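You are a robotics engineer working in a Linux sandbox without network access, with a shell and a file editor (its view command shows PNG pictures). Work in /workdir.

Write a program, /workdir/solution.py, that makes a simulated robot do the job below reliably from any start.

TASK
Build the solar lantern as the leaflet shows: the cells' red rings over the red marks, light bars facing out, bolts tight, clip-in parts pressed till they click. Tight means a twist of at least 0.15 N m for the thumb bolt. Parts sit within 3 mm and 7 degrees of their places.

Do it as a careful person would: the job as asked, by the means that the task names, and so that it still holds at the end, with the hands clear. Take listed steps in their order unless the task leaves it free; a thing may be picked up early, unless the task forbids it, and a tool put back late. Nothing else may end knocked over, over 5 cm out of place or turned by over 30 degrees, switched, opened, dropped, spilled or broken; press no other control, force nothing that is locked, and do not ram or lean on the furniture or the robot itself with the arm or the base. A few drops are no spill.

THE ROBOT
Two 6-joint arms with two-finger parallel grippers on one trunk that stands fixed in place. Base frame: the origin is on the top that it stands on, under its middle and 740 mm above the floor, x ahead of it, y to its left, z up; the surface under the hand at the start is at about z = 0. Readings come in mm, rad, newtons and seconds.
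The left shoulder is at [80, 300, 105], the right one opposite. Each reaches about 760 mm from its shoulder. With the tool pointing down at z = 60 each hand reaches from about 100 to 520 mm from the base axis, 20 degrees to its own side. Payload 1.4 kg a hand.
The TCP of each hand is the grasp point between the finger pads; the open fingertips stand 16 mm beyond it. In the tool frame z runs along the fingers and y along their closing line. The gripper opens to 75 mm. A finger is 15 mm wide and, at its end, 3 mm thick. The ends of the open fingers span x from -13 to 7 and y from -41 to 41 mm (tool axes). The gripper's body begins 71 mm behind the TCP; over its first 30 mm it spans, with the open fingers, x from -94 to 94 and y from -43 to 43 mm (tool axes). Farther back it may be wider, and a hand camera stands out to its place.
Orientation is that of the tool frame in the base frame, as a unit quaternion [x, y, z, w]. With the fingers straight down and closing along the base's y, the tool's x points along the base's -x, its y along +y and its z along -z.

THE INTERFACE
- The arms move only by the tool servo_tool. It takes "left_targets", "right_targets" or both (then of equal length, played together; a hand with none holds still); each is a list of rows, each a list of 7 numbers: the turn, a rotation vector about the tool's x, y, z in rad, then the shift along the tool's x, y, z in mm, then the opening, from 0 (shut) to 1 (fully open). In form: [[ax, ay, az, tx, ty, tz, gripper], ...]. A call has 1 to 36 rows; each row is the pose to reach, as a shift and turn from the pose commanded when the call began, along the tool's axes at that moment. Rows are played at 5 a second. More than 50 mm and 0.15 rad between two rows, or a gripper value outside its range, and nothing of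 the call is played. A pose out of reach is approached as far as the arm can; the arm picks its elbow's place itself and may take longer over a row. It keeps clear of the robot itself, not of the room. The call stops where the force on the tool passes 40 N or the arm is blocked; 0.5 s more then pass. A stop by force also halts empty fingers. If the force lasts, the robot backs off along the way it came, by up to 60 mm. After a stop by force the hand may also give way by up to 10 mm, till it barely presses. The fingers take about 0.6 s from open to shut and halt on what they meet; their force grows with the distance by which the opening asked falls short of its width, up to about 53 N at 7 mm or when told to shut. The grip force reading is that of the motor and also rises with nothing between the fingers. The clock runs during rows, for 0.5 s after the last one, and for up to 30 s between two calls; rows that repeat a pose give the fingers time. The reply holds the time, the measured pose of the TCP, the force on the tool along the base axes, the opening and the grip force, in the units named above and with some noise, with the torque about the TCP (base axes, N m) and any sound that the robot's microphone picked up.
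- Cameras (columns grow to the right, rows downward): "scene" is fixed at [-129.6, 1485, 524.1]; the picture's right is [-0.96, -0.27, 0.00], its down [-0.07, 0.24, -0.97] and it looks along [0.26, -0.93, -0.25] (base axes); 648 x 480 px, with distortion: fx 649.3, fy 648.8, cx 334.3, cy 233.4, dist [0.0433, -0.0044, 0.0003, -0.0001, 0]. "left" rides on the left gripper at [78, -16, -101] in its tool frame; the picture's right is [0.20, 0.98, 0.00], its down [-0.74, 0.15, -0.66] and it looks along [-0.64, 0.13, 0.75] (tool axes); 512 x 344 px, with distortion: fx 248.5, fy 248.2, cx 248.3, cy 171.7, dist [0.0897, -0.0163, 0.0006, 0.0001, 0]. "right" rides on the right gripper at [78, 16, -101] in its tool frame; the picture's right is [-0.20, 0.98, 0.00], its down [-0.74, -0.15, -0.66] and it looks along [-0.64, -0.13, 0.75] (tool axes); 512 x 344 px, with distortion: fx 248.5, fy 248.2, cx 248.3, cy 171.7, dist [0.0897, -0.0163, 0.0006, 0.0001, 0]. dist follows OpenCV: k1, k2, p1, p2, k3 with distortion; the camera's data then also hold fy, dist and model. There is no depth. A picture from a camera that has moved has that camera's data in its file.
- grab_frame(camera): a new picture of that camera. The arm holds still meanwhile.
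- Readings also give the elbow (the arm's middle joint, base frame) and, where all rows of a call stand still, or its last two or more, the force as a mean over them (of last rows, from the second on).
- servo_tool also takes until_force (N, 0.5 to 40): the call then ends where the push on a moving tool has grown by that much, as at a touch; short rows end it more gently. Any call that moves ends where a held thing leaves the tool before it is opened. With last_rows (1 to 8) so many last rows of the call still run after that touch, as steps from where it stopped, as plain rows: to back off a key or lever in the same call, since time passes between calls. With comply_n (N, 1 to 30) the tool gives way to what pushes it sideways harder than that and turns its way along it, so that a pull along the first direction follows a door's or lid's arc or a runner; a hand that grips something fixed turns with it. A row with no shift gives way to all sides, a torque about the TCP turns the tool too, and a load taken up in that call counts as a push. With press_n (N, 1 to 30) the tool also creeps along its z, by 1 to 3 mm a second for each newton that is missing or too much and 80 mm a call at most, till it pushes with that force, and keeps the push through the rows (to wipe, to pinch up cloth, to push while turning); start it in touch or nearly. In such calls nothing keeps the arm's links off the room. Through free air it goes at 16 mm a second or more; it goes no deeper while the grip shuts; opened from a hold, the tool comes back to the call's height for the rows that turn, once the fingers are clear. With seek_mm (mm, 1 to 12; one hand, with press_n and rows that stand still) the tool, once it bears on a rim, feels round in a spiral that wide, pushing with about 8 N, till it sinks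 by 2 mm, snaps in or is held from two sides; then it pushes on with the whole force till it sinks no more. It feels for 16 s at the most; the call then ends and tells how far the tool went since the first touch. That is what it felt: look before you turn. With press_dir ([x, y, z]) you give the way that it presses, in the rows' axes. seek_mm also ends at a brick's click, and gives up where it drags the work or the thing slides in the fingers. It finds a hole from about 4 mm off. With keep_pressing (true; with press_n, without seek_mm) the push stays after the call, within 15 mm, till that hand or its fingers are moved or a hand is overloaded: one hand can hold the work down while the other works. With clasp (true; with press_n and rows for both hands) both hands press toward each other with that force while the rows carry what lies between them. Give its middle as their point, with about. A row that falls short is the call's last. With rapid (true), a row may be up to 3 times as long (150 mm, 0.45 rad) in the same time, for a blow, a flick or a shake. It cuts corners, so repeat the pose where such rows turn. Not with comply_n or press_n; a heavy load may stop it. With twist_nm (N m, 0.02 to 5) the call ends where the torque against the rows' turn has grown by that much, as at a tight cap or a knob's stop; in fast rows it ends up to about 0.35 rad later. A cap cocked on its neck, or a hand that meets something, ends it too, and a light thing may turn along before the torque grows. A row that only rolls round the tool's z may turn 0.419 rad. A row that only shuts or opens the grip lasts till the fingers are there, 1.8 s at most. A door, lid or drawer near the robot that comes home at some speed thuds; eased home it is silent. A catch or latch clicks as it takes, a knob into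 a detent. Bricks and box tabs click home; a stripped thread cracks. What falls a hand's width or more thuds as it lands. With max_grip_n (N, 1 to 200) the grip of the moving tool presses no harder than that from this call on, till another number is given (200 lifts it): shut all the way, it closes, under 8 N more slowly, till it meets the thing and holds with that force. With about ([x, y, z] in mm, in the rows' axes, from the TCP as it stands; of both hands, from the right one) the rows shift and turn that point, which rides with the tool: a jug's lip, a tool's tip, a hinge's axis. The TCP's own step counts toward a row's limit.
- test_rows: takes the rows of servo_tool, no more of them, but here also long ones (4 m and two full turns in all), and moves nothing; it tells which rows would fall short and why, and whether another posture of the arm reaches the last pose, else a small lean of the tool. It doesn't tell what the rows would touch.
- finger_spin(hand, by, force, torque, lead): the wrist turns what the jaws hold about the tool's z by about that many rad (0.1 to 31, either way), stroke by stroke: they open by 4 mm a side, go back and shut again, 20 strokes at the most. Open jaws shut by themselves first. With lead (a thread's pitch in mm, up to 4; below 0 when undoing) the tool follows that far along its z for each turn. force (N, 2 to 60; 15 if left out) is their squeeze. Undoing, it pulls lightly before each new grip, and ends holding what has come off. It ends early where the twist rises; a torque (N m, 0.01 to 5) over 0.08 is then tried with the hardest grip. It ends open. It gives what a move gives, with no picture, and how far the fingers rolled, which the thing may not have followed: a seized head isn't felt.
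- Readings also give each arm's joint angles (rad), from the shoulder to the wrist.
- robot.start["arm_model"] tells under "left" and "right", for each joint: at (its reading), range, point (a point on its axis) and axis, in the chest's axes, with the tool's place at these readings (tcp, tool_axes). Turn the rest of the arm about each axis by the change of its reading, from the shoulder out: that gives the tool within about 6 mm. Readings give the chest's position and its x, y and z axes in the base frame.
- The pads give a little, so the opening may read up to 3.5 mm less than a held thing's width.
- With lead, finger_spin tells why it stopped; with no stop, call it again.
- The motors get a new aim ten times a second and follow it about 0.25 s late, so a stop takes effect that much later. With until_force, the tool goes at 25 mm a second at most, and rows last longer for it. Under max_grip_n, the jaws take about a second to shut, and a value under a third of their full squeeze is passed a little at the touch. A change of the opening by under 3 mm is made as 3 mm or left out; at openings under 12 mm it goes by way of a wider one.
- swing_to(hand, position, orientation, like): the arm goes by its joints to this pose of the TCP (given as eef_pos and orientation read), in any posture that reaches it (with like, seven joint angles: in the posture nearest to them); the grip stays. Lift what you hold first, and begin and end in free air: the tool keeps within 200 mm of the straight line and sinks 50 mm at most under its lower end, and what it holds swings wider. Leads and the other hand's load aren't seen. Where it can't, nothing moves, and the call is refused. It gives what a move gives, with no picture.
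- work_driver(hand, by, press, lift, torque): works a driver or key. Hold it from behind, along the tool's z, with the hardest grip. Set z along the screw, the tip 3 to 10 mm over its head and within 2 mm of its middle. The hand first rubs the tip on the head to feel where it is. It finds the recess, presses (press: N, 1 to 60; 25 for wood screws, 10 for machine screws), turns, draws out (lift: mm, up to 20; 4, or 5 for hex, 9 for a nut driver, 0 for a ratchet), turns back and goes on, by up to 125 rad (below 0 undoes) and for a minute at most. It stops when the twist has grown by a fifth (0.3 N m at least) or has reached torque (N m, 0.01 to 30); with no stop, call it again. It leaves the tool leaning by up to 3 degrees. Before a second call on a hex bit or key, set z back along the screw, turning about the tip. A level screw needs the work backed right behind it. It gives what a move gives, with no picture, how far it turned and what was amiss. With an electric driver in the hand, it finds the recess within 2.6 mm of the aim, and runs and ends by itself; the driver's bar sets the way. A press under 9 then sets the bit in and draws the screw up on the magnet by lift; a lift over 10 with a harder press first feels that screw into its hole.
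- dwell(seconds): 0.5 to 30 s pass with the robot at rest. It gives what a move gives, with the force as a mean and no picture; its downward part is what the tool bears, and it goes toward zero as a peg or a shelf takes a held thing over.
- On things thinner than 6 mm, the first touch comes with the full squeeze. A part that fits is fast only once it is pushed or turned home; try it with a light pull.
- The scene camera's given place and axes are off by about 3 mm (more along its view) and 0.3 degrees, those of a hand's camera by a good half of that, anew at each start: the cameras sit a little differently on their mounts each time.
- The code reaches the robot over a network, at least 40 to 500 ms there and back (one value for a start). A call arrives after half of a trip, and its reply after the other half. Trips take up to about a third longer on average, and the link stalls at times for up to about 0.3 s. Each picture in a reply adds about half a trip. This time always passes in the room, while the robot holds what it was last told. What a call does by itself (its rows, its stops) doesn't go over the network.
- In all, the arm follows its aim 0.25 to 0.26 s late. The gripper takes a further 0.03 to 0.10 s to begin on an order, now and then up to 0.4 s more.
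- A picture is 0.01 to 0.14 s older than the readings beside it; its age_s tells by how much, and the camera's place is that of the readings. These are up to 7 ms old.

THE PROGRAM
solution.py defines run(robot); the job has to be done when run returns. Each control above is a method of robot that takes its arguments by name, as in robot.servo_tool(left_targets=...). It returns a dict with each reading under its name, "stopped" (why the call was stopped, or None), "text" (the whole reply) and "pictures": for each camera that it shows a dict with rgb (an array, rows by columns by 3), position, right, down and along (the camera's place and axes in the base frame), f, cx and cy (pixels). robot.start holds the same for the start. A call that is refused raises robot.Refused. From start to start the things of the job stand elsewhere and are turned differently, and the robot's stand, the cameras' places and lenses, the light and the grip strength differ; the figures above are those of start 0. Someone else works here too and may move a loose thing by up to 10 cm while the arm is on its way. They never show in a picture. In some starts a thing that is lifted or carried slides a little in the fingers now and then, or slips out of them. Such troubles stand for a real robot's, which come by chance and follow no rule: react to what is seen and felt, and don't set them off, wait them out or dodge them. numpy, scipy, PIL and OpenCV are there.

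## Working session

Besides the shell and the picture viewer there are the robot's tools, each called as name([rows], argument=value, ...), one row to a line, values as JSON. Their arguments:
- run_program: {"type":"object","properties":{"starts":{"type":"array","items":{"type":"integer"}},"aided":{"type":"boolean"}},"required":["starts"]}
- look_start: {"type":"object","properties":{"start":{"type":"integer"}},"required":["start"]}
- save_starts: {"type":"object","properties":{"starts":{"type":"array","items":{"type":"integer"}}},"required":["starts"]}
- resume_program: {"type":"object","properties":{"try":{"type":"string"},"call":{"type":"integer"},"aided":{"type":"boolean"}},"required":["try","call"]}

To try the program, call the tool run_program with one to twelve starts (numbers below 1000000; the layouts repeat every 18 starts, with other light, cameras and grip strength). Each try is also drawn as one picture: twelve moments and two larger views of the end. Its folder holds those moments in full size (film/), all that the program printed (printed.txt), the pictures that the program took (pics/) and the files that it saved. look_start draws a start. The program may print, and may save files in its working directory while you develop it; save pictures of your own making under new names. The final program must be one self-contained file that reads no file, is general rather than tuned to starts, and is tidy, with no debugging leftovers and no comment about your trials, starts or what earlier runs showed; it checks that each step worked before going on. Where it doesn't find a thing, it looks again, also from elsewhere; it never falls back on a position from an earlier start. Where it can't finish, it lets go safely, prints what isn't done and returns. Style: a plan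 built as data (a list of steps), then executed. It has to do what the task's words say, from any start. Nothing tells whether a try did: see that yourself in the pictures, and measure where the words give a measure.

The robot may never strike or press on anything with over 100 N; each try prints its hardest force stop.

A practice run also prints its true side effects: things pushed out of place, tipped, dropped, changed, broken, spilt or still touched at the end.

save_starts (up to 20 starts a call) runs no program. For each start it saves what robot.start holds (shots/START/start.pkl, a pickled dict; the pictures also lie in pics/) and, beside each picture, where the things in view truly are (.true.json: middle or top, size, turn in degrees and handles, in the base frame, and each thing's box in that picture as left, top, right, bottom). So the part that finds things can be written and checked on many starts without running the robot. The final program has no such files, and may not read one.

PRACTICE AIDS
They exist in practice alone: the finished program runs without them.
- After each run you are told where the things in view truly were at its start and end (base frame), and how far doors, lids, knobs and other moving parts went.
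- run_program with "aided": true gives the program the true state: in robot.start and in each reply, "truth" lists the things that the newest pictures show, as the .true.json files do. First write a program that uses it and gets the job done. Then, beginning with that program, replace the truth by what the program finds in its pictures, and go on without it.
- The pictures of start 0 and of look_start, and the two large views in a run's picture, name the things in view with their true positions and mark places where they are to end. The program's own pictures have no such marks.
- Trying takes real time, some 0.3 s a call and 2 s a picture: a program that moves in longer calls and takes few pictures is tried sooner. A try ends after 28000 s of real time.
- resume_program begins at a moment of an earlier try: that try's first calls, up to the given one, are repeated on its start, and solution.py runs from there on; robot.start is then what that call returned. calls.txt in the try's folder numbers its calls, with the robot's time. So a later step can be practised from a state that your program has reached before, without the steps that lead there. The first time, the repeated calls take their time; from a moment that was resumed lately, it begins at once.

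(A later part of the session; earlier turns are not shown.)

run_program(starts=[11,12,13,14,15,16,17,0,9,7], aided=true)

```text
start 11: the program ran to its end; ended at 601 s after 329 calls; force stops 0; side effects: none; picture: runs/024_start11/film.png
truly, at the start (base frame, mm): lantern foot middle [290.0, 21.0, 10.0], turned 1.0 degrees; dimmer board middle [265.0, 206.0, 37.0], turned -87.0 degrees; lantern deck middle [422.0, 198.0, 20.0], turned -90.0 degrees; lamp core middle [415.0, 85.0, 19.0], turned -52.0 degrees; light bar middle [337.0, -159.0, 29.0], turned -90.0 degrees; light bar middle [336.0, -201.0, 29.0], turned -90.0 degrees; light bar middle [336.0, -243.0, 29.0], turned -90.0 degrees; light bar middle [336.0, -285.0, 29.0], turned -90.0 degrees; lantern globe middle [106.0, -71.0, 37.0], turned 133.0 degrees; mirror disc middle [186.0, -317.0, 9.0], turned -113.0 degrees; lantern pillar middle [447.0, -80.0, 54.0], turned -84.0 degrees; lantern pillar middle [452.0, -128.0, 54.0], turned -84.0 degrees; lantern roof middle [507.0, 214.0, 8.0], turned -92.0 degrees; lantern cell middle [247.0, 281.0, 16.0], turned -87.0 degrees; lantern cell middle [283.0, 283.0, 16.0], turned 93.0 degrees; dimmer knob middle [382.0, -55.0, 8.0], turned -15.0 degrees
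truly, at the end (base frame, mm): lantern foot middle [290.0, 21.0, 10.0], turned 1.0 degrees; lantern deck middle [290.0, 21.0, 35.0], turned 1.0 degrees; lamp core middle [290.0, 21.0, 59.0], turned -89.0 degrees; light bar middle [267.0, -341.0, 2.0], turned -120.0 degrees; light bar middle [337.0, -201.0, 29.0], turned -90.0 degrees; light bar middle [336.0, -243.0, 29.0], turned -90.0 degrees; light bar middle [336.0, -285.0, 29.0], turned -90.0 degrees; lantern globe middle [106.0, -71.0, 37.0], turned 133.0 degrees; mirror disc middle [186.0, -317.0, 9.0], turned -113.0 degrees; lantern pillar middle [447.0, -80.0, 54.0], turned -84.0 degrees; lantern pillar middle [452.0, -128.0, 54.0], turned -84.0 degrees; lantern roof middle [507.0, 214.0, 8.0], turned -92.0 degrees; dimmer knob middle [328.0, 22.0, 44.0], turned 8.0 degrees; port stopper middle [252.0, 20.0, 37.0], turned -179.0 degrees; thumb bolt middle [458.0, -178.0, 74.0], turned -84.0 degrees; thumb bolt middle [463.0, -230.0, 74.0], turned -84.0 degrees
light bar 1: the bar does not lie in the fingers as planned; trying again
light bar 1: the bar is not where it was; trying again
Stopped: no hand can bring the bar to its place
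Not done: light bar 1, light bar 2, light bar 3, light bar 4, globe, mirror disc, pillar 1, pillar 2, roof, thumb bolt 1, thumb bolt 2, tightening thumb bolt 1, tightening thumb bolt 2, solar panel, handle

start 12: the program ran to its end; ended at 1107 s after 496 calls; force stops 0; side effects: ln bar2 is still touched; picture: runs/024_start12/film.png
truly, at the start (base frame, mm): lantern foot middle [146.0, -64.0, 10.0], turned -12.0 degrees; lantern deck middle [389.0, 233.0, 20.0], turned -93.0 degrees; lamp core middle [191.0, -210.0, 19.0], turned -125.0 degrees; light bar middle [341.0, -167.0, 29.0], turned -111.0 degrees; light bar middle [325.0, -206.0, 29.0], turned -111.0 degrees; light bar middle [310.0, -245.0, 29.0], turned -111.0 degrees; light bar middle [295.0, -285.0, 29.0], turned -111.0 degrees; lantern globe middle [223.0, 29.0, 37.0], turned 175.0 degrees; mirror disc middle [326.0, -69.0, 9.0], turned -158.0 degrees; lantern pillar middle [447.0, -134.0, 54.0], turned -88.0 degrees; lantern pillar middle [448.0, -182.0, 54.0], turned -88.0 degrees; lantern roof middle [499.0, 228.0, 8.0], turned -89.0 degrees; lantern cell middle [218.0, 294.0, 16.0], turned -91.0 degrees; lantern cell middle [254.0, 294.0, 16.0], turned 89.0 degrees; dimmer knob middle [311.0, -5.0, 8.0], turned -97.0 degrees; thumb bolt middle [451.0, -233.0, 74.0], turned -88.0 degrees
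truly, at the end (base frame, mm): lantern foot middle [140.0, -81.0, 10.0], turned 80.0 degrees; lantern deck middle [140.0, -81.0, 35.0], turned 80.0 degrees; lamp core middle [140.0, -81.0, 59.0], turned -10.0 degrees; light bar middle [129.0, -80.0, 70.0], turned -100.0 degrees; light bar middle [255.0, -400.0, 167.0], turned -116.0 degrees; light bar middle [142.0, -70.0, 70.0], turned 170.0 degrees; lantern globe middle [223.0, 29.0, 37.0], turned 175.0 degrees; lantern pillar middle [447.0, -134.0, 54.0], turned -88.0 degrees; lantern roof middle [499.0, 228.0, 8.0], turned -89.0 degrees; dimmer knob middle [147.0, -44.0, 44.0], turned -145.0 degrees; port stopper middle [133.0, -118.0, 37.0], turned 79.0 degrees; thumb bolt middle [451.0, -234.0, 74.0], turned -82.0 degrees; thumb bolt middle [451.0, -285.0, 74.0], turned -88.0 degrees; wide solar panel middle [301.0, 294.0, 22.0], turned -91.0 degrees; lantern handle middle [310.0, 59.0, 7.0], turned 166.0 degrees; green torch shell middle [358.0, -401.0, 11.0], turned -2.0 degrees
deck: the deck lies the other way round; trying again
light bar 2: no way to the bar; trying again
light bar 4: the bar is not in its place; trying again
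Stopped: the bar is not to be found
Not done: light bar 4, globe, mirror disc, pillar 1, pillar 2, roof, thumb bolt 1, thumb bolt 2, tightening thumb bolt 1, tightening thumb bolt 2, solar panel, handle

start 13: the program ran to its end; ended at 1512 s after 777 calls; force stops 0; side effects: none; picture: runs/024_start13/film.png
truly, at the start (base frame, mm): lantern foot middle [275.0, 298.0, 10.0], turned -97.0 degrees; dimmer board middle [220.0, 474.0, 37.0], turned -91.0 degrees; lantern deck middle [376.0, 469.0, 20.0], turned -92.0 degrees; lamp core middle [141.0, 108.0, 19.0], turned -8.0 degrees; light bar middle [307.0, 113.0, 29.0], turned -88.0 degrees; light bar middle [308.0, 72.0, 29.0], turned -88.0 degrees; light bar middle [310.0, 30.0, 29.0], turned -88.0 degrees; light bar middle [311.0, -12.0, 29.0], turned -88.0 degrees; lantern globe middle [171.0, 207.0, 37.0], turned -83.0 degrees; mirror disc middle [130.0, -29.0, 9.0], turned -23.0 degrees; lantern pillar middle [429.0, 207.0, 54.0], turned -86.0 degrees; lantern pillar middle [432.0, 159.0, 54.0], turned -86.0 degrees; lantern roof middle [453.0, 442.0, 8.0], turned -92.0 degrees; dimmer knob middle [174.0, 357.0, 8.0], turned 76.0 degrees; port stopper middle [247.0, 184.0, 6.0], turned -180.0 degrees; thumb bolt middle [437.0, 109.0, 74.0], turned -86.0 degrees
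truly, at the end (base frame, mm): lantern foot middle [275.0, 298.0, 10.0], turned -97.0 degrees; lantern deck middle [274.0, 297.0, 35.0], turned -96.0 degrees; lamp core middle [274.0, 297.0, 59.0], turned 83.0 degrees; light bar middle [263.0, 298.0, 70.0], turned -97.0 degrees; light bar middle [273.0, 287.0, 70.0], turned -7.0 degrees; lantern globe middle [274.0, 297.0, 72.0], turned -94.0 degrees; mirror disc middle [274.0, 297.0, 109.0], turned 44.0 degrees; lantern pillar middle [281.0, 357.0, 79.0], turned -7.0 degrees; lantern pillar middle [268.0, 238.0, 79.0], turned 39.0 degrees; lantern roof middle [274.0, 297.0, 126.0], turned -96.0 degrees; dimmer knob middle [270.0, 259.0, 44.0], turned 83.0 degrees; thumb bolt middle [281.0, 357.0, 81.0], turned -8.0 degrees; thumb bolt middle [268.0, 238.0, 81.0], turned -20.0 degrees; wide solar panel middle [274.0, 297.0, 133.0], turned -96.0 degrees; lantern handle middle [20.0, 440.0, 7.0], turned -159.0 degrees; lantern parts holder middle [252.0, 497.0, 10.0], turned -91.0 degrees
port stopper: the stopper is not where it was; trying again
light bar 4: the bar does not lie in the fingers as planned; trying again
Stopped: the handle is not to be found
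Not done: handle

start 14: the program ran to its end; ended at 1491 s after 805 calls; force stops 0; side effects: none; picture: runs/024_start14/film.png
truly, at the start (base frame, mm): lantern foot middle [276.0, -85.0, 10.0], turned -88.0 degrees; dimmer board middle [265.0, 94.0, 37.0], turned -90.0 degrees; lantern deck middle [421.0, 63.0, 20.0], turned 82.0 degrees; light bar middle [380.0, -188.0, 29.0], turned -101.0 degrees; light bar middle [372.0, -229.0, 29.0], turned -101.0 degrees; light bar middle [364.0, -271.0, 29.0], turned -101.0 degrees; light bar middle [356.0, -312.0, 29.0], turned -101.0 degrees; lantern globe middle [381.0, -90.0, 37.0], turned -120.0 degrees; mirror disc middle [235.0, -408.0, 9.0], turned 85.0 degrees; lantern pillar middle [458.0, -252.0, 54.0], turned -78.0 degrees; lantern pillar middle [468.0, -299.0, 54.0], turned -78.0 degrees; lantern roof middle [506.0, 65.0, 8.0], turned -92.0 degrees; lantern cell middle [251.0, 170.0, 16.0], turned -90.0 degrees; lantern cell middle [287.0, 170.0, 16.0], turned 90.0 degrees; dimmer knob middle [145.0, 121.0, 8.0], turned 102.0 degrees; port stopper middle [237.0, -190.0, 6.0], turned 135.0 degrees
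truly, at the end (base frame, mm): lantern foot middle [276.0, -84.0, 10.0], turned -88.0 degrees; lantern deck middle [275.0, -84.0, 35.0], turned -88.0 degrees; lamp core middle [275.0, -84.0, 59.0], turned 2.0 degrees; light bar middle [274.0, -73.0, 70.0], turned -178.0 degrees; light bar middle [264.0, -84.0, 70.0], turned -88.0 degrees; light bar middle [275.0, -95.0, 70.0], turned 2.0 degrees; lantern globe middle [275.0, -84.0, 72.0], turned -112.0 degrees; lantern pillar middle [273.0, -24.0, 79.0], turned 2.0 degrees; lantern roof middle [275.0, -84.0, 126.0], turned -88.0 degrees; port stopper middle [274.0, -46.0, 37.0], turned -88.0 degrees; thumb bolt middle [273.0, -24.0, 81.0], turned 137.0 degrees; thumb bolt middle [278.0, -144.0, 81.0], turned 43.0 degrees; wide solar panel middle [275.0, -84.0, 133.0], turned -88.0 degrees; lantern handle middle [123.0, -24.0, 7.0], turned -60.0 degrees; green torch shell middle [358.0, -501.0, 11.0], turned -2.0 degrees; light bar holder middle [367.0, -250.0, 9.0], turned -101.0 degrees
port stopper: the stopper is not where it was; trying again
port stopper: the stopper does not lie in the fingers as planned; trying again
dimmer knob: no way to the knob; trying again
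dimmer knob: no way to the knob; trying again
dimmer knob: no way to the knob; trying again
dimmer knob: no way to the knob; trying again
light bar 1: something is in the way to the bar; trying again
thumb bolt 1: something is in the way to the bolt; trying again
Stopped: no hand can bring the handle to its place
Not done: handle

start 15: the program ran to its end; ended at 1502 s after 841 calls; force stops 0; side effects: none; picture: runs/024_start15/film.png
truly, at the start (base frame, mm): lantern foot middle [366.0, 94.0, 10.0], turned -130.0 degrees; dimmer board middle [182.0, 273.0, 37.0], turned -100.0 degrees; lantern deck middle [418.0, 275.0, 20.0], turned -91.0 degrees; lamp core middle [466.0, 91.0, 19.0], turned 10.0 degrees; light bar middle [320.0, -43.0, 29.0], turned -77.0 degrees; light bar middle [329.0, -84.0, 29.0], turned -77.0 degrees; light bar middle [339.0, -125.0, 29.0], turned -77.0 degrees; light bar middle [348.0, -166.0, 29.0], turned -77.0 degrees; lantern globe middle [245.0, -67.0, 37.0], turned -6.0 degrees; mirror disc middle [115.0, -147.0, 9.0], turned -176.0 degrees; lantern pillar middle [476.0, -52.0, 54.0], turned -101.0 degrees; lantern pillar middle [467.0, -99.0, 54.0], turned -101.0 degrees; lantern roof middle [501.0, 274.0, 8.0], turned -92.0 degrees; lantern cell middle [217.0, 344.0, 16.0], turned 80.0 degrees; dimmer knob middle [513.0, 89.0, 8.0], turned -18.0 degrees; port stopper middle [234.0, 446.0, 6.0], turned -38.0 degrees
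truly, at the end (base frame, mm): lantern foot middle [292.0, 91.0, 10.0], turned 100.0 degrees; lantern deck middle [292.0, 91.0, 35.0], turned 100.0 degrees; lamp core middle [291.0, 91.0, 59.0], turned -80.0 degrees; light bar middle [289.0, 102.0, 70.0], turned -171.0 degrees; light bar middle [280.0, 89.0, 70.0], turned -81.0 degrees; light bar middle [293.0, 80.0, 70.0], turned 8.0 degrees; lantern globe middle [292.0, 91.0, 72.0], turned -30.0 degrees; mirror disc middle [292.0, 92.0, 109.0], turned 13.0 degrees; lantern pillar middle [302.0, 33.0, 79.0], turned -50.0 degrees; lantern pillar middle [281.0, 151.0, 79.0], turned -111.0 degrees; lantern roof middle [292.0, 92.0, 126.0], turned 100.0 degrees; port stopper middle [298.0, 54.0, 37.0], turned 98.0 degrees; thumb bolt middle [302.0, 32.0, 81.0], turned 40.0 degrees; thumb bolt middle [282.0, 150.0, 81.0], turned -14.0 degrees; wide solar panel middle [295.0, 331.0, 12.0], turned -100.0 degrees; lantern handle middle [147.0, 118.0, 7.0], turned -105.0 degrees
first cell: the cell slipped out of the fingers; trying again
dimmer board: the board does not go in; trying again
deck: something is in the way to the deck; trying again
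port stopper: the stopper is not where it was; trying again
solar panel: the panel is not where it was; trying again
Stopped: no hand can bring the panel to its place
Not done: solar panel, handle

start 16: the program ran to its end; ended at 1345 s after 743 calls; force stops 0; side effects: none; picture: runs/024_start16/film.png
truly, at the start (base frame, mm): lantern foot middle [175.0, -73.0, 10.0], turned -174.0 degrees; dimmer board middle [191.0, 209.0, 37.0], turned -105.0 degrees; lantern deck middle [415.0, 234.0, 20.0], turned -95.0 degrees; lamp core middle [273.0, -263.0, 19.0], turned -112.0 degrees; light bar middle [359.0, -146.0, 29.0], turned -102.0 degrees; light bar middle [351.0, -188.0, 29.0], turned -102.0 degrees; light bar middle [342.0, -229.0, 29.0], turned -102.0 degrees; light bar middle [334.0, -270.0, 29.0], turned -102.0 degrees; lantern globe middle [317.0, -59.0, 37.0], turned 169.0 degrees; mirror disc middle [599.0, -262.0, 9.0], turned 169.0 degrees; lantern pillar middle [484.0, -82.0, 54.0], turned -85.0 degrees; lantern pillar middle [488.0, -130.0, 54.0], turned -85.0 degrees; lantern roof middle [502.0, 172.0, 8.0], turned -92.0 degrees; lantern cell middle [198.0, 286.0, 16.0], turned -105.0 degrees; lantern cell middle [233.0, 276.0, 16.0], turned 75.0 degrees; dimmer knob middle [420.0, -283.0, 8.0], turned 27.0 degrees
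truly, at the end (base frame, mm): lantern foot middle [187.0, -78.0, 10.0], turned 78.0 degrees; lantern deck middle [187.0, -78.0, 35.0], turned 78.0 degrees; lantern globe middle [186.0, -78.0, 72.0], turned 118.0 degrees; lantern pillar middle [199.0, -19.0, 79.0], turned 107.0 degrees; lantern roof middle [187.0, -78.0, 126.0], turned -102.0 degrees; thumb bolt middle [175.0, -137.0, 81.0], turned 49.0 degrees; thumb bolt middle [199.0, -20.0, 81.0], turned 45.0 degrees; wide solar panel middle [187.0, -78.0, 133.0], turned 79.0 degrees; lantern handle middle [292.0, 133.0, 7.0], turned 62.0 degrees; green torch shell middle [358.0, -401.0, 11.0], turned -2.0 degrees; lantern parts holder middle [228.0, 224.0, 10.0], turned -105.0 degrees; torch cell middle [423.0, -497.0, 18.0], turned 90.0 degrees; light bar holder middle [346.0, -211.0, 9.0], turned -101.0 degrees; narrow solar panel middle [469.0, -497.0, 24.0], turned -90.0 degrees; push button middle [421.0, -567.0, 19.0], turned -90.0 degrees; switch board middle [467.0, -567.0, 29.0], turned -90.0 degrees
port stopper: the stopper is not where it was; trying again
Stopped: no hand can bring the handle to its place
Not done: handle

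start 17: the program ran to its end; ended at 690 s after 228 calls; force stops 0; side effects: none; picture: runs/024_start17/film.png
truly, at the start (base frame, mm): lantern foot middle [201.0, -207.0, 10.0], turned -10.0 degrees; lantern deck middle [454.0, 147.0, 20.0], turned -72.0 degrees; lamp core middle [419.0, -80.0, 19.0], turned -97.0 degrees; light bar middle [332.0, -235.0, 29.0], turned -85.0 degrees; light bar middle [335.0, -277.0, 29.0], turned -85.0 degrees; light bar middle [338.0, -319.0, 29.0], turned -85.0 degrees; light bar middle [342.0, -361.0, 29.0], turned -85.0 degrees; lantern globe middle [320.0, -93.0, 37.0], turned -108.0 degrees; mirror disc middle [205.0, -114.0, 9.0], turned 180.0 degrees; lantern pillar middle [457.0, -200.0, 54.0], turned -91.0 degrees; lantern pillar middle [456.0, -248.0, 54.0], turned -91.0 degrees; lantern roof middle [488.0, -76.0, 8.0], turned -92.0 degrees; lantern cell middle [251.0, 170.0, 16.0], turned -90.0 degrees; lantern cell middle [287.0, 170.0, 16.0], turned 90.0 degrees; dimmer knob middle [258.0, -66.0, 8.0], turned -113.0 degrees; port stopper middle [146.0, -88.0, 6.0], turned 79.0 degrees
truly, at the end (base frame, mm): lantern foot middle [179.0, -210.0, 10.0], turned -74.0 degrees; lantern deck middle [454.0, 147.0, 20.0], turned -72.0 degrees; light bar middle [332.0, -235.0, 29.0], turned -85.0 degrees; light bar middle [335.0, -277.0, 29.0], turned -85.0 degrees; light bar middle [338.0, -319.0, 29.0], turned -85.0 degrees; light bar middle [342.0, -361.0, 29.0], turned -85.0 degrees; lantern globe middle [320.0, -93.0, 37.0], turned -108.0 degrees; mirror disc middle [205.0, -114.0, 9.0], turned 180.0 degrees; lantern pillar middle [457.0, -200.0, 54.0], turned -91.0 degrees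; lantern pillar middle [456.0, -248.0, 54.0], turned -91.0 degrees; lantern roof middle [488.0, -76.0, 8.0], turned -92.0 degrees; lantern cell middle [187.0, -197.0, 15.0], turned -74.0 degrees; lantern cell middle [267.0, -385.0, 9.0], turned -112.0 degrees; dimmer knob middle [258.0, -66.0, 8.0], turned -113.0 degrees; port stopper middle [146.0, -88.0, 6.0], turned 79.0 degrees; thumb bolt middle [455.0, -299.0, 74.0], turned -91.0 degrees
dimmer board: something is in the way to the board; trying again
dimmer board: something is in the way to the board; trying again
Stopped: the board is not to be found
Not done: dimmer board, deck, port stopper, dimmer knob, lamp core, light bar 1, light bar 2, light bar 3, light bar 4, globe, mirror disc, pillar 1, pillar 2, roof, thumb bolt 1, thumb bolt 2, tightening thumb bolt 1, tightening thumb bolt 2, solar panel, handle

start 0: the program ran to its end; ended at 1534 s after 833 calls; force stops 0; side effects: none; picture: runs/024_start0/film.png
truly, at the start (base frame, mm): lantern foot middle [282.0, 14.0, 10.0], turned 174.0 degrees; dimmer board middle [207.0, 176.0, 37.0], turned -122.0 degrees; lantern deck middle [415.0, 238.0, 20.0], turned -84.0 degrees; lamp core middle [410.0, 117.0, 19.0], turned -119.0 degrees; light bar middle [373.0, -101.0, 29.0], turned -95.0 degrees; light bar middle [369.0, -143.0, 29.0], turned -95.0 degrees; light bar middle [365.0, -185.0, 29.0], turned -95.0 degrees; light bar middle [361.0, -227.0, 29.0], turned -95.0 degrees; mirror disc middle [206.0, -87.0, 9.0], turned -91.0 degrees; lantern pillar middle [452.0, -160.0, 54.0], turned -83.0 degrees; lantern pillar middle [459.0, -208.0, 54.0], turned -83.0 degrees; lantern roof middle [501.0, 213.0, 8.0], turned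 -92.0 degrees; lantern cell middle [235.0, 248.0, 16.0], turned -122.0 degrees; lantern cell middle [265.0, 229.0, 16.0], turned 58.0 degrees; port stopper middle [264.0, -134.0, 6.0], turned 24.0 degrees; thumb bolt middle [466.0, -258.0, 74.0], turned -82.0 degrees
truly, at the end (base frame, mm): lantern foot middle [342.0, 28.0, 10.0], turned 161.0 degrees; lantern deck middle [342.0, 28.0, 35.0], turned 162.0 degrees; lamp core middle [341.0, 28.0, 59.0], turned -109.0 degrees; light bar middle [344.0, 38.0, 70.0], turned 161.0 degrees; light bar middle [331.0, 32.0, 70.0], turned -109.0 degrees; lantern globe middle [342.0, 28.0, 72.0], turned -117.0 degrees; mirror disc middle [342.0, 28.0, 109.0], turned -72.0 degrees; lantern pillar middle [398.0, 9.0, 79.0], turned -33.0 degrees; lantern pillar middle [284.0, 47.0, 79.0], turned -32.0 degrees; lantern roof middle [341.0, 28.0, 126.0], turned -18.0 degrees; dimmer knob middle [305.0, 40.0, 44.0], turned 7.0 degrees; port stopper middle [378.0, 16.0, 37.0], turned 162.0 degrees; thumb bolt middle [399.0, 9.0, 81.0], turned 71.0 degrees; thumb bolt middle [285.0, 47.0, 81.0], turned 101.0 degrees; wide solar panel middle [341.0, 28.0, 133.0], turned -19.0 degrees; lantern handle middle [341.0, 28.0, 150.0], turned 162.0 degrees
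thumb bolt 1: the bolt does not go in; trying again
handle: the handle slipped out of the fingers; trying again
The lantern is built.

start 9: the program ran to its end; ended at 461 s after 204 calls; force stops 1, the hardest at 40 N; side effects: none; picture: runs/024_start9/film.png
truly, at the start (base frame, mm): lantern foot middle [365.0, 296.0, 10.0], turned 157.0 degrees; dimmer board middle [265.0, 494.0, 37.0], turned -90.0 degrees; lantern deck middle [416.0, 613.0, 20.0], turned -82.0 degrees; lamp core middle [173.0, 419.0, 19.0], turned -19.0 degrees; light bar middle [322.0, 132.0, 29.0], turned -64.0 degrees; light bar middle [340.0, 94.0, 29.0], turned -64.0 degrees; light bar middle [359.0, 56.0, 29.0], turned -64.0 degrees; light bar middle [378.0, 19.0, 29.0], turned -64.0 degrees; lantern globe middle [136.0, 41.0, 37.0], turned 23.0 degrees; mirror disc middle [222.0, 124.0, 9.0], turned 48.0 degrees; lantern pillar middle [458.0, 192.0, 54.0], turned -92.0 degrees; lantern pillar middle [456.0, 144.0, 54.0], turned -92.0 degrees; lantern roof middle [558.0, 497.0, 8.0], turned -70.0 degrees; lantern cell middle [251.0, 570.0, 16.0], turned -90.0 degrees; lantern cell middle [287.0, 570.0, 16.0], turned 90.0 degrees; dimmer knob middle [401.0, 441.0, 8.0], turned 94.0 degrees
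truly, at the end (base frame, mm): lantern foot middle [365.0, 296.0, 10.0], turned 157.0 degrees; dimmer board middle [331.0, 311.0, 29.0], turned -23.0 degrees; lantern deck middle [365.0, 296.0, 35.0], turned 156.0 degrees; lamp core middle [173.0, 419.0, 19.0], turned -19.0 degrees; light bar middle [322.0, 132.0, 29.0], turned -64.0 degrees; light bar middle [340.0, 94.0, 29.0], turned -64.0 degrees; light bar middle [359.0, 56.0, 29.0], turned -64.0 degrees; light bar middle [378.0, 19.0, 29.0], turned -64.0 degrees; lantern globe middle [136.0, 41.0, 37.0], turned 23.0 degrees; mirror disc middle [222.0, 124.0, 9.0], turned 48.0 degrees; lantern pillar middle [458.0, 192.0, 54.0], turned -92.0 degrees; lantern pillar middle [456.0, 144.0, 54.0], turned -92.0 degrees; lantern roof middle [558.0, 497.0, 8.0], turned -70.0 degrees; dimmer knob middle [401.0, 441.0, 8.0], turned 94.0 degrees; port stopper middle [179.0, -93.0, 6.0], turned 11.0 degrees; thumb bolt middle [455.0, 93.0, 74.0], turned -92.0 degrees
deck: the deck is not where it was; trying again
deck: the deck is not where it was; trying again
port stopper: no way to the stopper; trying again
port stopper: no way to the stopper; trying again
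port stopper: no way to the stopper; trying again
port stopper: no way to the stopper; trying again
port stopper: no way to the stopper; trying again
port stopper: no way to the stopper; trying again
port stopper: no way to the stopper; trying again
port stopper: no way to the stopper; trying again
Stopped: port stopper failed time after time
Not done: port stopper, dimmer knob, lamp core, light bar 1, light bar 2, light bar 3, light bar 4, globe, mirror disc, pillar 1, pillar 2, roof, thumb bolt 1, thumb bolt 2, tightening thumb bolt 1, tightening thumb bolt 2, solar panel, handle

start 7: the program ran to its end; ended at 1542 s after 884 calls; force stops 0; side effects: none; picture: runs/024_start7/film.png
truly, at the start (base frame, mm): lantern foot middle [270.0, -19.0, 10.0], turned -6.0 degrees; lantern deck middle [413.0, 129.0, 20.0], turned -84.0 degrees; lamp core middle [540.0, -279.0, 19.0], turned -22.0 degrees; light bar middle [290.0, -105.0, 29.0], turned -76.0 degrees; light bar middle [300.0, -146.0, 29.0], turned -76.0 degrees; light bar middle [310.0, -187.0, 29.0], turned -76.0 degrees; light bar middle [320.0, -228.0, 29.0], turned -76.0 degrees; lantern globe middle [415.0, -10.0, 37.0], turned -49.0 degrees; mirror disc middle [135.0, -224.0, 9.0], turned 174.0 degrees; lantern pillar middle [441.0, -111.0, 54.0], turned -92.0 degrees; lantern pillar middle [439.0, -159.0, 54.0], turned -92.0 degrees; lantern roof middle [506.0, 229.0, 8.0], turned -88.0 degrees; dimmer knob middle [377.0, -90.0, 8.0], turned 74.0 degrees; port stopper middle [243.0, 392.0, 6.0], turned 61.0 degrees; thumb bolt middle [439.0, -210.0, 74.0], turned -92.0 degrees; thumb bolt middle [437.0, -262.0, 74.0], turned -92.0 degrees
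truly, at the end (base frame, mm): lantern foot middle [261.0, 27.0, 10.0], turned 19.0 degrees; lantern deck middle [261.0, 27.0, 35.0], turned 19.0 degrees; lamp core middle [261.0, 27.0, 59.0], turned -71.0 degrees; light bar middle [264.0, 17.0, 70.0], turned 19.0 degrees; light bar middle [257.0, 37.0, 70.0], turned -161.0 degrees; light bar middle [250.0, 23.0, 70.0], turned -72.0 degrees; lantern globe middle [261.0, 27.0, 72.0], turned -74.0 degrees; mirror disc middle [261.0, 27.0, 109.0], turned 131.0 degrees; lantern pillar middle [204.0, 7.0, 79.0], turned -11.0 degrees; lantern pillar middle [317.0, 47.0, 79.0], turned -127.0 degrees; lantern roof middle [261.0, 27.0, 126.0], turned 19.0 degrees; dimmer knob middle [297.0, 40.0, 44.0], turned 43.0 degrees; port stopper middle [225.0, 15.0, 37.0], turned 19.0 degrees; thumb bolt middle [205.0, 7.0, 81.0], turned 18.0 degrees; thumb bolt middle [318.0, 46.0, 81.0], turned 64.0 degrees; wide solar panel middle [261.0, 27.0, 133.0], turned 19.0 degrees
second cell: no way to the cell; trying again
second cell: the cell slipped out of the fingers; trying again
deck: something is in the way to the deck; trying again
handle: no way to lay the handle down; trying again
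The lantern is built.
```

```bash
cd /workdir && cp -r src bak/src_024 && cat src/70_bench.py src/75_hands.py
```

```text
# ---------------------------------------------------------------- looking about and getting about

SURVEY = {  # swivel, radius and roll of each hand for the first look at the bench
    'left': [(45, 230, -50), (15, 290, 0), (30, 290, 50), (15, 230, 50), (-30, 170, -50), (-60, 230, 50), (-45, 290, 100)],
    'right': [(-30, 170, -50), (0, 230, -100), (15, 170, -50), (45, 290, -100), (15, 290, 0), (30, 230, 50), (-15, 170, 100)],
}
LOOSE_KINDS = ('deck', 'foot', 'roof', 'tray', 'pillar rack', 'bar rack', 'handle', 'disc', 'globe', 'core', 'stopper', 'knob')
IN_SEAT = spread_of(0.5, 0.5, 0.4, 0.7, 0.7, 1)
HALF_TURN = rot_z(180)


class Trouble(Exception):
    """The job cannot go on."""


class Bench:
    """The robot with all that it knows of the bench."""

    def __init__(self, robot):
        self.robot, self.belief, self.clutter = robot, Belief(), Clutter()
        left, right = self.arms = [Arm(robot, self.belief, side) for side in SURVEY]
        left.other, right.other = right, left
        self.things = [Thing(self.belief, kind) for kind in LOOSE_KINDS]
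        for holder in [self.one(kind) for kind in SEATS]:
            for kind, seat in SEATS[holder.kind]:
                self.things.append(Thing(self.belief, kind))
                self.things[-1].put(holder, seat, IN_SEAT)
                self.things[-1].homes = [(holder, seat)]
        for kind, seat in SPARE_SEATS.items():
            self.one(kind).homes = [(self.one('tray'), seat)]
        self.eyes = Eyes(self.belief, self.things)
        self.hazards, self.marks = [], []

    def one(self, kind):
        return next(thing for thing in self.things if thing.kind == kind)

    def family(self, thing):
        """A thing and all that it carries."""
        return [thing] + [each for other in self.things if other.parent is thing for each in self.family(other)]

    def lose(self, thing):
        for each in self.family(thing):
            each.known = False
        thing.lose()

    def room(self, *without):
        room = Room(self.clutter, [(thing.shape, thing.pose()) for thing in self.things
                                   if thing.known and thing not in without])
        room.hazards = self.hazards
        return room

    def load(self, arm):
        return arm.held and np.vstack([skin_balls(thing.shape, inv(arm.hand.pose()) @ thing.pose())
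                                       for thing in self.family(arm.held)])

    def rest_posture(self, arm):
        return posture(arm, -25 * arm.sign, 210, 200, 20, 0)

    def go(self, arm, joints, opening):
        """Takes an arm to some joint readings round all that is known. None tells that there is no way."""
        room = self.room(*self.family(arm.held) if arm.held else ())
        route = find_route(room, arm, joints, arm.width if arm.held else max(opening, arm.opening), self.load(arm))
        if route is None:
            return None
        if arm.adrift:
            arm.anchor()
        return arm.follow(arm.joint_line(route), opening) and norm((arm.joints - joints) * SWEEP) < 15

    def park(self, arm):
        rest = self.rest_posture(arm)
        return norm(arm.joints - rest) > 0.1 and self.go(arm, rest, arm.opening) is not None

    def travel(self, arm, joints, opening=None):
        """Like go, but a free hand that is in the way makes room. Tells whether the arm got there."""
        for _ in range(3):
            arrived = self.go(arm, joints, arm.opening if opening is None else opening)
            if arrived:
                return True
            if (arm.other.held or not self.park(arm.other)) and arrived is None:
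                break
        return False

    def snap(self, arm):
        reply = self.robot.grab_frame(camera=arm.side)
        for each in self.arms:
            each.settle()
        return View(arm, reply['pictures'][arm.side])

    def view_of(self, arm, points, **wishes):
        """Takes a free hand's camera to where it sees some points. Gives the picture, or None."""
        for joints in itertools.islice(viewpoints(self.room(), arm, points, **wishes), 6):
            if self.travel(arm, joints, 0):
                return self.snap(arm)
        return None

    def look_over(self):
        """Pictures of the whole bench, before anything is known of it."""
        views = []
        for arm in self.arms:
            arm.anchor()
            arm.follow(arm.joint_line([arm.joints, posture(arm, arm.sign * arm.joints[0] / DEG, 240, 200, 15, 0)]), 0)
        for arm in self.arms:
            for swivel, radius, roll in SURVEY[arm.side]:
                arm.follow(arm.joint_line([arm.joints, posture(arm, swivel, radius, 200, 15, roll)]))
                views.append(self.snap(arm))
            arm.follow(arm.joint_line([arm.joints, self.rest_posture(arm)]))
        return views

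    def survey(self):
        views = self.look_over()
        for arm in self.arms:
            self.eyes.gauge(arm, np.mean([view.picture.rgb for view in views if view.arm is arm], 0), 0, (16, 12, 8, 5, 3))
            self.eyes.gauge(arm, self.robot.start['pictures'][arm.side]['rgb'], self.robot.start[arm.side + '_gripper_width'],
                            (8, 6, 4, 3))
        for kind in LOOSE_KINDS:
            self.find(views, self.one(kind), LOOKS[kind].rests[:1])
        for view in views:
            self.clutter.note(view, self.things)
        for thing in self.things:
            if thing.known:
                self.read_details(views, thing)
        return views

    def looks_of(self, thing):
        """A lantern shows its topmost plate, and a holder that has been half emptied shows its own grey."""
        family = self.family(thing)
        plates = [each for each in family[1:] if each.looks.paint == 'green']
        if plates:
            spot = apply(inv(thing.pose()) @ plates[-1].pose(), plates[-1].looks.spot)
            return thing.looks._replace(paint='green', spot=spot, area=5000)
        if len(family) <= len(SEATS.get(thing.kind, ())):
            return thing.looks._replace(paint='grey', spot=thing.shape.high * EZ, area=3.5 * thing.shape.high[:2].prod())
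        return thing.looks

    def find(self, views, thing, rests):
        """Looks in some pictures for a thing, with all that it carries."""
        for holder, seat in thing.homes:
            if holder.known:
                before = self.belief.save()
                thing.put(holder, seat, IN_SEAT)
                thing.known = True
                scores = [self.eyes.observe(view, thing) or 0 for view in self.eyes.best_views(views, thing, 3)]
                if scores and np.mean(scores) > 0.5:
                    return True
                self.belief.restore(before)
        family, own = self.family(thing), (thing.shape, thing.looks)
        thing.looks = self.looks_of(thing)
        thing.shape = Shape(*[solid.moved(inv(thing.pose()) @ each.pose()) for each in family for solid in each.shape.solids])
        for each in family:
            each.known = False
        found = self.eyes.find(views, thing, rests)
        thing.shape, thing.looks = own
        for each in family:
            each.known = found
        return found

    def search_views(self, near):
        """Pictures of ever wider rings round a place, then of the whole bench, patch by patch."""
        patches = [(near, radius, span) for radius, span in ((60, 220), (110, 260), (130, 300))] if near is not None else []
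        patches += [((x, y), 110, 300) for y in (130, -100, 360, -330, 590) for x in (150, 400)]
        eyes = []
        for middle, radius, span in patches:
            points = np.array([(middle[0] + r * np.cos(a), middle[1] + r * np.sin(a), 12)
                               for r in (radius / 2, radius) for a in np.arange(8) * np.pi / 4])
            free = [arm for arm in self.arms if not arm.held]
            for arm in sorted(free, key=lambda arm: norm(arm.base[:2, 3] - middle[:2])):
                view = self.view_of(arm, points, span=span, pitch=58, unlike=eyes[-2:])
                if view:
                    eyes.append(view.camera()[:3, 3])
                    yield view
                    break

    def locate(self, thing):
        """Looks for a thing from one place after another, and keeps off the places where it may stand."""
        if thing.last_seen is not None:
            height = max((each.pose()[2, 3] - thing.pose()[2, 3] + each.shape.high[2]) for each in self.family(thing))
            self.hazards = [(Shape(rod('dark', 200 + 2 * thing.shape.reach, 0, height)), shift(*thing.last_seen[:2]))]
        views = []
        for view in self.search_views(thing.last_seen):
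            views.append(view)
            if self.find(views[-3:], thing, thing.looks.rests):
                self.read_details(views, thing)
                for each in self.family(thing):
                    self.clutter.excuse(each)
                break
        self.hazards = []
        return thing.known

    def read_details(self, views, thing):
        """Settles which way round a thing lies, and where the foot has its red marks. Tells whether it was mistaken."""
        if thing.kind in ('deck', 'cell', 'bar'):
            turned, lead = self.eyes.prefer(views, thing, [(thing.shape, UPRIGHT), (thing.shape, HALF_TURN)])
            thing.lead += -lead if turned else lead
            if thing.lead < -0.02:
                thing.turn_about(HALF_TURN)
                thing.lead *= -1
                return True
        if thing.kind == 'foot' and len(self.family(thing)) == 1:
            self.marks = []
            for y in CELL_YS:
                places = [(CELL_X + way * MARK_OFFSET, y) for way in (1, -1)]
                self.marks.append(places[self.eyes.prefer(views, thing, [(foot_shape([xy]), UPRIGHT) for xy in places])[0]])
            thing.shape = foot_shape(self.marks)
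        return False
# ---------------------------------------------------------------- taking and placing

SQUEEZE = {'globe': 20}
CREEP, SLIDE = spread_of(0.2, 0.05, 0.2, 0.1, 0.3, 0.1), spread_of(4, 0.2, 4, 0.5, 8, 0.5)
IN_GRIP = np.diag(1 / np.array([np.inf, 0.3, np.inf, 1 * DEG, np.inf, 1 * DEG]) ** 2)


class Hands(Bench):
    def root_of(self, thing):
        return self.root_of(thing.parent) if isinstance(thing.parent, Thing) else thing

    def lift_of(self, part):
        """How far a part has to rise to be well clear of what it sits in."""
        own = self.family(part)
        around = Room(None, [(each.shape, each.pose()) for each in self.family(self.root_of(part)) if each not in own])
        heights = np.arange(0, 150, 3.0)
        gaps = around.gaps(carried(raised(part.pose(), heights), skin_balls(part.shape, UPRIGHT)))
        return 22 + heights[gaps < 2].max(initial=0)

    def pick_of(self, part):
        return Pick(self.room(*self.family(part)), part.kind, part.pose(), self.lift_of(part), part.tried)

    def check_on(self, view, part):
        """Makes sure by a picture that a loose part is where it was, unless a search has just found it at its old place."""
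        root = self.root_of(part)
        root.loosen(level_doubt(root.pose(), 0.5, 0.05, 0.05, 0.5))
        below = own = self.see_lying(view, root) or 0
        if root is not part:
            own = self.eyes.observe(view, part, 0.4, 4 * IN_SEAT)
            own = (0.35 if own is None else own) + 0.12 * (below > 0.5)
        missing = root if 0 < below < 0.35 else part
        if own < 0.42 and (missing.last_seen is None or norm(missing.last_seen - missing.middle()) > 4):
            self.lose(missing)
            raise Setback(f'the {part.kind} is not where it was')
        if part.kind != 'foot' and self.read_details([view], part):
            raise Setback(f'the {part.kind} lies the other way round')

    def take(self, part, move):
        """Grips a part and lifts it."""
        arm, pick = move.arm, move.pick
        grasp = inv(part.pose()) @ pick.tool
        part.tried.append(move)
        if not self.travel(arm, arm.joints_for(backed(pick.tool, move.back)), pick.opening):
            raise Setback(f'no way to the {part.kind}')
        self.check_on(self.snap(arm), part)
        tool = part.pose() @ grasp
        arm.slide_to(backed(tool, move.back - 6))
        arm.slide_to(backed(tool, 5), 10)
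        for most in (9, 4.5):
            if norm(arm.hand.pose()[:3, 3] - backed(tool, 5)[:3, 3]) > most:
                arm.slide_to(backed(tool, move.back), 10)
                self.lose(part)
                raise Setback(f'something is in the way to the {part.kind}')
            arm.home_on(backed(tool, 5), 1.0, 1)
        arm.slide_to(tool, 3, free=False)
        arm.home_on(tool, 1.4, 1)
        lift = self.lift_of(part)
        arm.settle()
        arm.grip(0, SQUEEZE.get(part.kind, 200))
        if not -min(4.5, 0.7 * move.width) < arm.width - move.width < 2:
            arm.grip(pick.opening)
            arm.slide_to(backed(tool, move.back), 10)
            self.lose(part)
            raise Setback(f'the fingers missed the {part.kind}')
        part.hang_on(arm.hand)
        part.last_seen = None
        self.align(part, arm, move.hold, grasp)
        arm.held, arm.held_width, arm.move, arm.hold, arm.chances = part, arm.width, move, inv(part.local), 2
        arm.slide_to(raised(arm.hand.pose(), lift), 10)
        self.see_held(self.snap(arm), part)

    def align(self, part, arm, hold, grasp):
        """The fingers centre a part and turn its faces their way."""
        wanted = inv(hold) @ nearest_twin(part.kind, inv(hold), inv(grasp))
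        to_part = adjoint(inv(part.local))
        part.loosen(to_part @ spread_of(0.8, 4, 0.8, 8, 1.5, 5) @ to_part.T)
        to_tool = adjoint(wanted)
        self.belief.learn(part, arm.hand, wanted, to_tool.T @ IN_GRIP @ to_tool)

    def plan_held(self, arm, place):
        """The best way to put a held part down with the grip as it is now."""
        arm.hold = inv(arm.held.local)
        grip = Grasps(*[np.array([value]) for value in (arm.hold, EZ, arm.move.width, arm.move.back, 0.0)])
        return plan_move([arm], grip, None, place)

    def see_held(self, view, part):
        """Follows a held part, which may have slid between the fingers."""
        to_part = adjoint(inv(part.local))
        part.loosen(to_part @ CREEP @ to_part.T)
        self.eyes.observe(view, part, 0.39, to_part @ SLIDE @ to_part.T)

    def see_lying(self, view, thing):
        """Follows a thing on the bench, which may have been nudged."""
        return self.eyes.observe(view, thing, 0.42, level_doubt(thing.pose(), 5, 0.05, 0.05, 4))

    @staticmethod
    def push(arm, force, point, rows=6):
        """Winds the arm up to press down with a force at a point in the tool's frame, then lets off."""
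        start, wound = arm.aim, arm.give(arm.joints, -force * EZ, point)
        arm.play([start + wound * share for share in (*np.linspace(0, 1, rows + 1)[1:], 1, 1)])
        arm.play([arm.aim + (arm.joints - arm.aim) * share for share in (0.4, 0.7, 0.85)])

    @staticmethod
    def let_go(arm, opening, back):
        arm.held = None
        arm.play([arm.aim + (arm.joints - arm.aim) * 0.7])
        arm.grip(opening)
        arm.slide_to(backed(arm.hand.pose(), back), 10)

    def poke(self, point, force):
        """Presses down on a point with the shut fingers' ends."""
        cost, arm, tool, tip = min((plan_poke(self.room(), arm, point) for arm in self.arms), key=lambda plan: plan[0])
        if cost == np.inf or not self.travel(arm, arm.joints_for(raised(tool, 14)), 0):
            return
        arm.slide_to(raised(tool, 4), 4)
        arm.home_on(raised(tool, 4), 0.7)
        arm.slide_to(raised(tool, -6), 2, free=False)
        self.push(arm, force, tip)
        arm.slide_to(raised(arm.hand.pose(), 16), 8)

    def clicks(self):
        return sum(arm.clicks for arm in self.arms)
```

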